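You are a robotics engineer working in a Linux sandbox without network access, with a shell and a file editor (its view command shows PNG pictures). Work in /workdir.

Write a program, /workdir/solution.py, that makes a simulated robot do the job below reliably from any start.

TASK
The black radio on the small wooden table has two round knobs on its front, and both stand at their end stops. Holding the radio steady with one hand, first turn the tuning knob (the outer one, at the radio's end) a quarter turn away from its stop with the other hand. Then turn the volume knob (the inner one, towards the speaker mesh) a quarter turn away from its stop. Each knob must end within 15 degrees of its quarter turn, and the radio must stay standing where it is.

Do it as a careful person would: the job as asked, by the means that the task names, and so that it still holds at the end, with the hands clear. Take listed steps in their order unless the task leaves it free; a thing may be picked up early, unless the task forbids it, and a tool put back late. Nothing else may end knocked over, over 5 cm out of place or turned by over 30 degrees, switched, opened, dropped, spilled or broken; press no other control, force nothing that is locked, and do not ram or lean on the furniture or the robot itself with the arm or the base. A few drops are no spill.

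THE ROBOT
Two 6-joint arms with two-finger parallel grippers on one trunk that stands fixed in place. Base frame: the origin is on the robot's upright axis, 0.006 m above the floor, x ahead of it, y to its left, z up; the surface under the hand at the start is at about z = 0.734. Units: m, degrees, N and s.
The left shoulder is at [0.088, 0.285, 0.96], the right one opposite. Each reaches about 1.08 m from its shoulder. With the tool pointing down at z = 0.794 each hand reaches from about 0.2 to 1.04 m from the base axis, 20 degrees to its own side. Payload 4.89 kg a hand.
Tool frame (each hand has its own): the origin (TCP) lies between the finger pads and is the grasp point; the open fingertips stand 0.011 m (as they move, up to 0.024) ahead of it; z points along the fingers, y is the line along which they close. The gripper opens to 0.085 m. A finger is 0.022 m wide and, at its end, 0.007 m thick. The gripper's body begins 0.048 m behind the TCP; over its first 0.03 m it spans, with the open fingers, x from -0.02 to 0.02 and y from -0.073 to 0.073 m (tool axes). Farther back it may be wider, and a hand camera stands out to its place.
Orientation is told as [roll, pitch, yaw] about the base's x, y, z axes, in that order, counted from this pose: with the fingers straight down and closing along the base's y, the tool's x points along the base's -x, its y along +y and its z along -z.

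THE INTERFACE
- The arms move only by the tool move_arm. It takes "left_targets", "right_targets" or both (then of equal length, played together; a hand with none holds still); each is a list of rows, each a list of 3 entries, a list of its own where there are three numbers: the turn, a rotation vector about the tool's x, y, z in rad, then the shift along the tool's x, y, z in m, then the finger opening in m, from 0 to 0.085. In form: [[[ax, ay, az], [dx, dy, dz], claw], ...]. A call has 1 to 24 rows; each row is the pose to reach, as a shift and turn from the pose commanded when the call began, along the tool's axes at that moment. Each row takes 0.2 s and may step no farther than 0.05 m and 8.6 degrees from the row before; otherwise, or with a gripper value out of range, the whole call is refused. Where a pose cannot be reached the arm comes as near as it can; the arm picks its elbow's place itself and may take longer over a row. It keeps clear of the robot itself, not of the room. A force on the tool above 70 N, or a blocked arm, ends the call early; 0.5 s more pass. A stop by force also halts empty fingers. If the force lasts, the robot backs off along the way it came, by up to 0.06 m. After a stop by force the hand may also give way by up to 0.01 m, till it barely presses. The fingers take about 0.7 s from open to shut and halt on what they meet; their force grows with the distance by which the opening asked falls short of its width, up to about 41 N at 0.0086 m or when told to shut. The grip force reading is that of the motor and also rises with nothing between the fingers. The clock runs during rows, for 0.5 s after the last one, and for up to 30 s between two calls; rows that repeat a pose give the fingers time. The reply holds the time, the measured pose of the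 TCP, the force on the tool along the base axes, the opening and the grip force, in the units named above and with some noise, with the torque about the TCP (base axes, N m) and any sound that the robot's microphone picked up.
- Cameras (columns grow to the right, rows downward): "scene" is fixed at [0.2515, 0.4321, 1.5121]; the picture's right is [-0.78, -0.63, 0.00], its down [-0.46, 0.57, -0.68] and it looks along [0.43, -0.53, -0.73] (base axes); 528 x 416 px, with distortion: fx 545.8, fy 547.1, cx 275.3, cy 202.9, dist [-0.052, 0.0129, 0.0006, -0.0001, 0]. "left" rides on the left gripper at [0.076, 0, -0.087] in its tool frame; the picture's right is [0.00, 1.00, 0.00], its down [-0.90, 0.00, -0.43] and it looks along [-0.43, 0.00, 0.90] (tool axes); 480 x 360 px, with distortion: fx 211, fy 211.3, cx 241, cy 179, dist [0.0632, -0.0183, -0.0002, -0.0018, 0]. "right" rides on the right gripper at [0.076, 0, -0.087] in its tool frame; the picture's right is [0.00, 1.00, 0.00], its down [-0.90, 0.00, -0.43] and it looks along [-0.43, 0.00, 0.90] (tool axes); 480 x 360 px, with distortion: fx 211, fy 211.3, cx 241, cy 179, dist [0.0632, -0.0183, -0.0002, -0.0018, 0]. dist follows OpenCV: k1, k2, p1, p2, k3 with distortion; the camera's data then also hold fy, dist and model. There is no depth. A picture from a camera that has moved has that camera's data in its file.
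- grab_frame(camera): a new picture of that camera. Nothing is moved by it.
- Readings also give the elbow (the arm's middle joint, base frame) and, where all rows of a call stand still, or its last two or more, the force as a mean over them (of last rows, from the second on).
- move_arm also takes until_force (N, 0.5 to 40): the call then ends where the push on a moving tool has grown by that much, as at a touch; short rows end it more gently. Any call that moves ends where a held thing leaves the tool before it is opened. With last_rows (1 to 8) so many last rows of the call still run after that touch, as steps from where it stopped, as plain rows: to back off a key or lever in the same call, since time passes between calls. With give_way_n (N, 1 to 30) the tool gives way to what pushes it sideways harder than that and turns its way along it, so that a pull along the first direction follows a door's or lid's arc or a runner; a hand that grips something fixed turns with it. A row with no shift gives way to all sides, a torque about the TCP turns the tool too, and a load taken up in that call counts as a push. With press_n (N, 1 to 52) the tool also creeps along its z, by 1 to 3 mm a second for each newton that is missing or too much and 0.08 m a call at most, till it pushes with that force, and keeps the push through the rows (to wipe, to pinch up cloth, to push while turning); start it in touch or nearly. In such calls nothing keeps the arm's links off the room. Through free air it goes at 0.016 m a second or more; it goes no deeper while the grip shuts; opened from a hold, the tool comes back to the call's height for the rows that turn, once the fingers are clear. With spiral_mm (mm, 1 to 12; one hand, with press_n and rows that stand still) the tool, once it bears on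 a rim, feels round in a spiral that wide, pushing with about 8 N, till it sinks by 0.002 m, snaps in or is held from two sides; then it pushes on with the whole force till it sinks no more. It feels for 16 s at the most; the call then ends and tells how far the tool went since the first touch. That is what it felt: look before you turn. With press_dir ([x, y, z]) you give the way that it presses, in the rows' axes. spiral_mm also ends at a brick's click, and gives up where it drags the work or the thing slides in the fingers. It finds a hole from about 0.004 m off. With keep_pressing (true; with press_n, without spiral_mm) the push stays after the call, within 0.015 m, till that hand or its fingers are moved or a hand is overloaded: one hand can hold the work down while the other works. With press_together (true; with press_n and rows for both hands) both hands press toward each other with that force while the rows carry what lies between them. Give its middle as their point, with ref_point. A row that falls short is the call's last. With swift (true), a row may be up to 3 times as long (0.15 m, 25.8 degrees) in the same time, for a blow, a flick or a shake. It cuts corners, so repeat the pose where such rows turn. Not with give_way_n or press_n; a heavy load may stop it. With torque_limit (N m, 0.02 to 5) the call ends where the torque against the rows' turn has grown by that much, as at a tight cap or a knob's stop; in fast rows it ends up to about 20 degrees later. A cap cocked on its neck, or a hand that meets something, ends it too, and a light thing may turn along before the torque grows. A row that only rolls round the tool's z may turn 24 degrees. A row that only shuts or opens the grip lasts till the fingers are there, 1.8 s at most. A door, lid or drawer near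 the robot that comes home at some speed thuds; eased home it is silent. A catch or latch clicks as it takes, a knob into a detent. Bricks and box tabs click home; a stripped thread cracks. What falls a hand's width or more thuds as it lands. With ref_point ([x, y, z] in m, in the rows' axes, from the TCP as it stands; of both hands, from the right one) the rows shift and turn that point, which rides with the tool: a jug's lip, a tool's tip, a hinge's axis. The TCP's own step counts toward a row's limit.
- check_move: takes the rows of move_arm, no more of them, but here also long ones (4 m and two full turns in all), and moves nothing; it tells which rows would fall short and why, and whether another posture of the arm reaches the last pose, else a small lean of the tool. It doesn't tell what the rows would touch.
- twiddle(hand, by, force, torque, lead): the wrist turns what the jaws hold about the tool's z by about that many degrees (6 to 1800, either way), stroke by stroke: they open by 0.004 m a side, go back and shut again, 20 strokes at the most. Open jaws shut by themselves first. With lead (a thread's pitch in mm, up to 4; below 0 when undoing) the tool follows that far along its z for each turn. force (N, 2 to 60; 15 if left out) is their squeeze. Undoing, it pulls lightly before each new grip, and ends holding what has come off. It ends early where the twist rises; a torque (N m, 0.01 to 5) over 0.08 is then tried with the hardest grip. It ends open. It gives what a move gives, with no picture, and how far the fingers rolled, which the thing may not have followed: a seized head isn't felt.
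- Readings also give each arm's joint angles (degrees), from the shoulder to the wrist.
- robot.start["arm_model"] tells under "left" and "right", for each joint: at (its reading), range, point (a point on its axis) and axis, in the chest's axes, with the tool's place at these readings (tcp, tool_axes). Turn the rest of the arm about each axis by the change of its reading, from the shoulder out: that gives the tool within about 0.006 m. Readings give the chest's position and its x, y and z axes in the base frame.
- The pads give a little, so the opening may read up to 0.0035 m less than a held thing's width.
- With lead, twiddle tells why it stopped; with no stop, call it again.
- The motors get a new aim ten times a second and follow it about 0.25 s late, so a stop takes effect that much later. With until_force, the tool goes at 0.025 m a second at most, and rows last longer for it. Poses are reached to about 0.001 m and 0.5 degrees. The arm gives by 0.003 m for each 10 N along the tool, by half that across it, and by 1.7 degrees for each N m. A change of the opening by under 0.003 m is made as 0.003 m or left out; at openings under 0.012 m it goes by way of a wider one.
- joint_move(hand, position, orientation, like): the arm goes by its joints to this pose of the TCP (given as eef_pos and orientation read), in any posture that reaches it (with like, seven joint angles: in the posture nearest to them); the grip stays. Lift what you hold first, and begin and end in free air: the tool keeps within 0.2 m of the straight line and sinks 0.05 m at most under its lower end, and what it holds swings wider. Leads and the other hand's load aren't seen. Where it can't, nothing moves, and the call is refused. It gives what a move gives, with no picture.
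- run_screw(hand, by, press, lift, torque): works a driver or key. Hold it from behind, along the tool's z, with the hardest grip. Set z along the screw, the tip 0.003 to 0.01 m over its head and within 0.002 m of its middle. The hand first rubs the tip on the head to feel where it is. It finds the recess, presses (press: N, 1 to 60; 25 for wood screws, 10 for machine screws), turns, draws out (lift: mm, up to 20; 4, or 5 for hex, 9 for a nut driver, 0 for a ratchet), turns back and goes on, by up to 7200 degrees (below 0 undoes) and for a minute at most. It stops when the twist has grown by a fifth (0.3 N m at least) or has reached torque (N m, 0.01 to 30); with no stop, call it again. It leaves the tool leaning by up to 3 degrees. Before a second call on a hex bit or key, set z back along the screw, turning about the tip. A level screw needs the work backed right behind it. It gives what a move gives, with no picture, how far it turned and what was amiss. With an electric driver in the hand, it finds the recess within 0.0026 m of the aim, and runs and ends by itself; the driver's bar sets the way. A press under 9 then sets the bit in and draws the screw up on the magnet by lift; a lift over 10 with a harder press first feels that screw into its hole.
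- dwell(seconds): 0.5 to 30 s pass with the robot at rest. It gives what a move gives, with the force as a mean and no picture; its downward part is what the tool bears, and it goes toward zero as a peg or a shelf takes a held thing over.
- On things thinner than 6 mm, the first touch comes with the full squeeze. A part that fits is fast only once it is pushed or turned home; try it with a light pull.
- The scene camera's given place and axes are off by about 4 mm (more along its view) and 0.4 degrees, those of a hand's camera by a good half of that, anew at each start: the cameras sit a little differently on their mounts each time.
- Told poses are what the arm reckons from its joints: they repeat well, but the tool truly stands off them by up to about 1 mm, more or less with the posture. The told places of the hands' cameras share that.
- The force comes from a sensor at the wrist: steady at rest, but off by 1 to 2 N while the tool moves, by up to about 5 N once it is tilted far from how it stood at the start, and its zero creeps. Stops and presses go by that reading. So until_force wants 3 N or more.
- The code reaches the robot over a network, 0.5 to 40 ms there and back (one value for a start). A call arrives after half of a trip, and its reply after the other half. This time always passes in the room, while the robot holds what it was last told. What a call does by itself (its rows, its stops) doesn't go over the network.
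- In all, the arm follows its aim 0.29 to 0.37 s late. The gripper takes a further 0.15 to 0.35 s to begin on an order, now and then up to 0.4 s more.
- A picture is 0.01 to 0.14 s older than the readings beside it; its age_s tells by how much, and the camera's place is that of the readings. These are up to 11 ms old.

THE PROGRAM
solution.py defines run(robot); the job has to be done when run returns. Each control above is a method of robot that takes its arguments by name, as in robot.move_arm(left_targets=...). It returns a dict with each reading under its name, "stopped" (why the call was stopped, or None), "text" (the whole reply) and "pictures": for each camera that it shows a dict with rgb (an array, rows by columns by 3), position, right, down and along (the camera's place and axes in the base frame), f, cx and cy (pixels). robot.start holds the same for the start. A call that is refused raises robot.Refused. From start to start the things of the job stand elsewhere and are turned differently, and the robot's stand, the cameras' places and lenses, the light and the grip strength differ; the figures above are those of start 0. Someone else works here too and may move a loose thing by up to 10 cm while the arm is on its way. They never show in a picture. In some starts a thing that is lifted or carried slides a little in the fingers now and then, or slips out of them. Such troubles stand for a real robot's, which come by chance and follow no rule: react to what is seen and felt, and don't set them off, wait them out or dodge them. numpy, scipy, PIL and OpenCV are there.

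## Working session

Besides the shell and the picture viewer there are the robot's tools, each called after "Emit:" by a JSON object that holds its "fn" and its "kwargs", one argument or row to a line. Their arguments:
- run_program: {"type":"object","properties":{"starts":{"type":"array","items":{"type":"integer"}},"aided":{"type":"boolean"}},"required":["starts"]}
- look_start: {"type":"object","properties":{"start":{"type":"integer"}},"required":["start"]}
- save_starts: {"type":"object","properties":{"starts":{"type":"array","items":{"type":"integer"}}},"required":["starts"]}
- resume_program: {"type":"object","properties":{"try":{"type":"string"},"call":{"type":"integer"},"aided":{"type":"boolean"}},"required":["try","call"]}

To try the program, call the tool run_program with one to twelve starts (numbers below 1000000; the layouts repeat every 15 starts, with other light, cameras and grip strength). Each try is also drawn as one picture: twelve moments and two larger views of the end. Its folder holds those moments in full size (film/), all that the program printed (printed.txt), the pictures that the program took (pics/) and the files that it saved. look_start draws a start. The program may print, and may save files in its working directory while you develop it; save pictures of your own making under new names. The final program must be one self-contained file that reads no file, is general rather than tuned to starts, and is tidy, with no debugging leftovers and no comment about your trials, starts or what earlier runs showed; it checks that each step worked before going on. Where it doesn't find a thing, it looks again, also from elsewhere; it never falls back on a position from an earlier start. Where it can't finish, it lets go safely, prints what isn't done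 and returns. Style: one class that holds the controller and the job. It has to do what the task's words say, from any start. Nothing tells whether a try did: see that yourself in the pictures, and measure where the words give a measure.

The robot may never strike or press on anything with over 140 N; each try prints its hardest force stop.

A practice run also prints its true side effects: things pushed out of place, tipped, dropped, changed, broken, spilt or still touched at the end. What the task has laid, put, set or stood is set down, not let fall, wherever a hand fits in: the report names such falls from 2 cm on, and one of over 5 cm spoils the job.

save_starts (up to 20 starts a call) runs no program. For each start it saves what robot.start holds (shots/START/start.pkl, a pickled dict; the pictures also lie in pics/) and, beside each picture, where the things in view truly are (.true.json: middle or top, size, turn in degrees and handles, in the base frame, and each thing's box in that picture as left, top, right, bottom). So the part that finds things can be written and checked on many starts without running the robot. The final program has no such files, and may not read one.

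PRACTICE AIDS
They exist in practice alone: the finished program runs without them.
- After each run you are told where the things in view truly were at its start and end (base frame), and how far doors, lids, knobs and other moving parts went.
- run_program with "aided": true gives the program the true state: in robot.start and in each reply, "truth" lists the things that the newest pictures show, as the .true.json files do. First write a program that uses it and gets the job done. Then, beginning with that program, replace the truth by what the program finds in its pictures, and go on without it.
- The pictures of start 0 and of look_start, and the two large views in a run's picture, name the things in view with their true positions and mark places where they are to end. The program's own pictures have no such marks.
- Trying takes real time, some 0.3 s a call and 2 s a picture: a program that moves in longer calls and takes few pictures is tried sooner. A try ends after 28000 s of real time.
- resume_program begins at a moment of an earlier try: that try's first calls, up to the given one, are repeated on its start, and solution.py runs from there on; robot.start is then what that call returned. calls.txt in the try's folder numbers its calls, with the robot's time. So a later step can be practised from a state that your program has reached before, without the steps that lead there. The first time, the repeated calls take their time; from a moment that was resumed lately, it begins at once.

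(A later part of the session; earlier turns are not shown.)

View /workdir/runs/010_start1500/film.png

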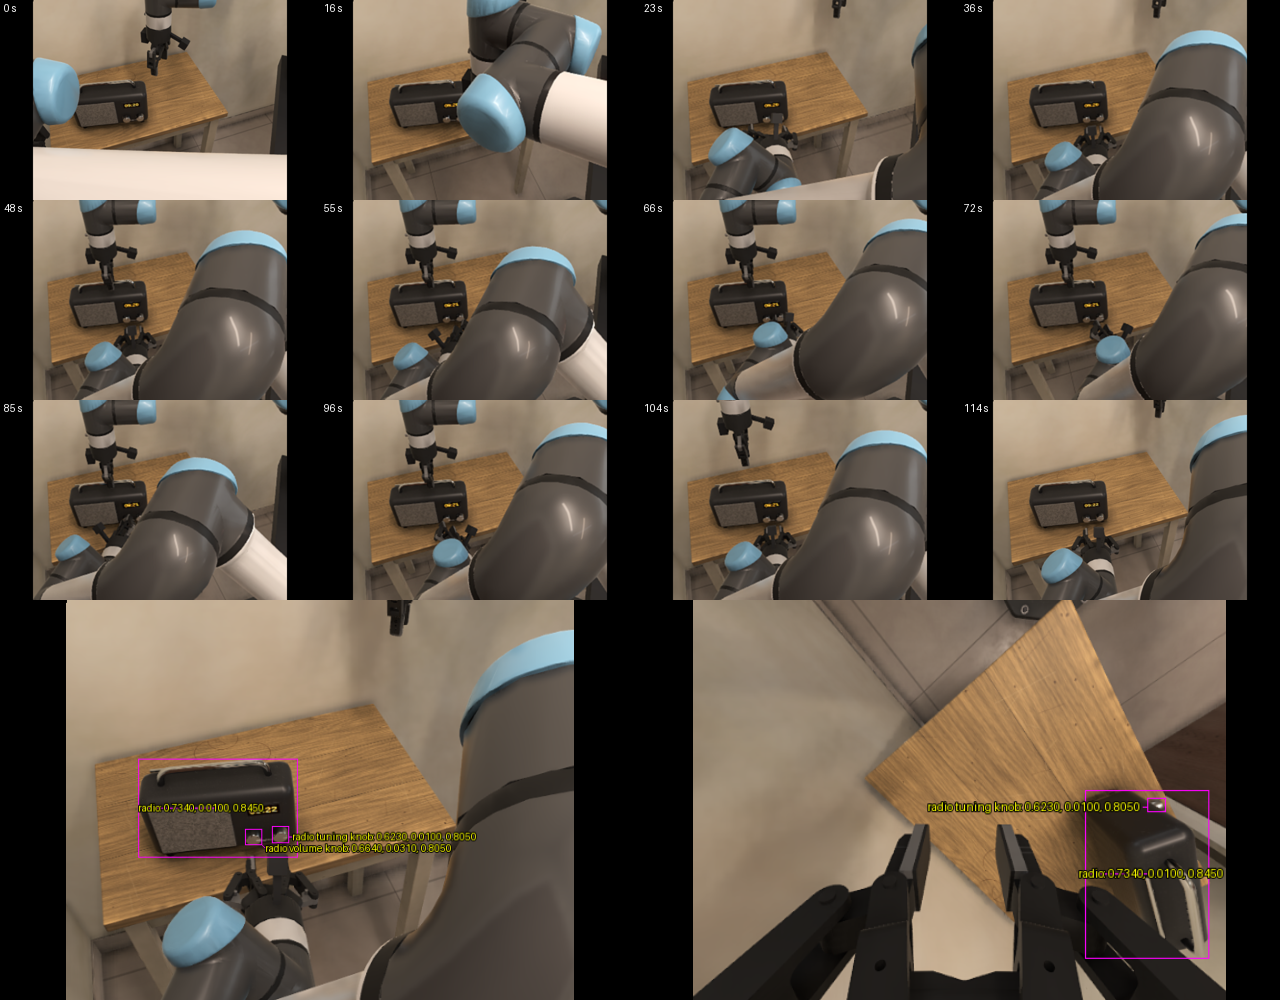

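```bash
cd /workdir && cmp solution.py dev/main.py && echo same; grep -n "^class \|^import\|^from\|print(" solution.py; grep -niE "open\(|pickle|truth|spy|inject|trial|debug" solution.py || echo "no leftovers"
```

```text
same
8:import itertools
10:import cv2
11:import numpy as np
12:from numpy.linalg import inv, norm
13:from scipy.ndimage import gaussian_filter1d
14:from scipy.optimize import least_squares, minimize
15:from scipy.spatial.transform import Rotation
16:from scipy.special import expit
92:class RadioJob:
686:                print(f"While letting go: {trouble}.")
693:                print(f"Interrupted: {trouble}.")
695:                print("Done:", ", ".join(f"{knob} knob turned by {abs(angle):.0f} degrees"
702:        print("Not done:", ", ".join(undone) or "the last check of the radio")
no leftovers
```

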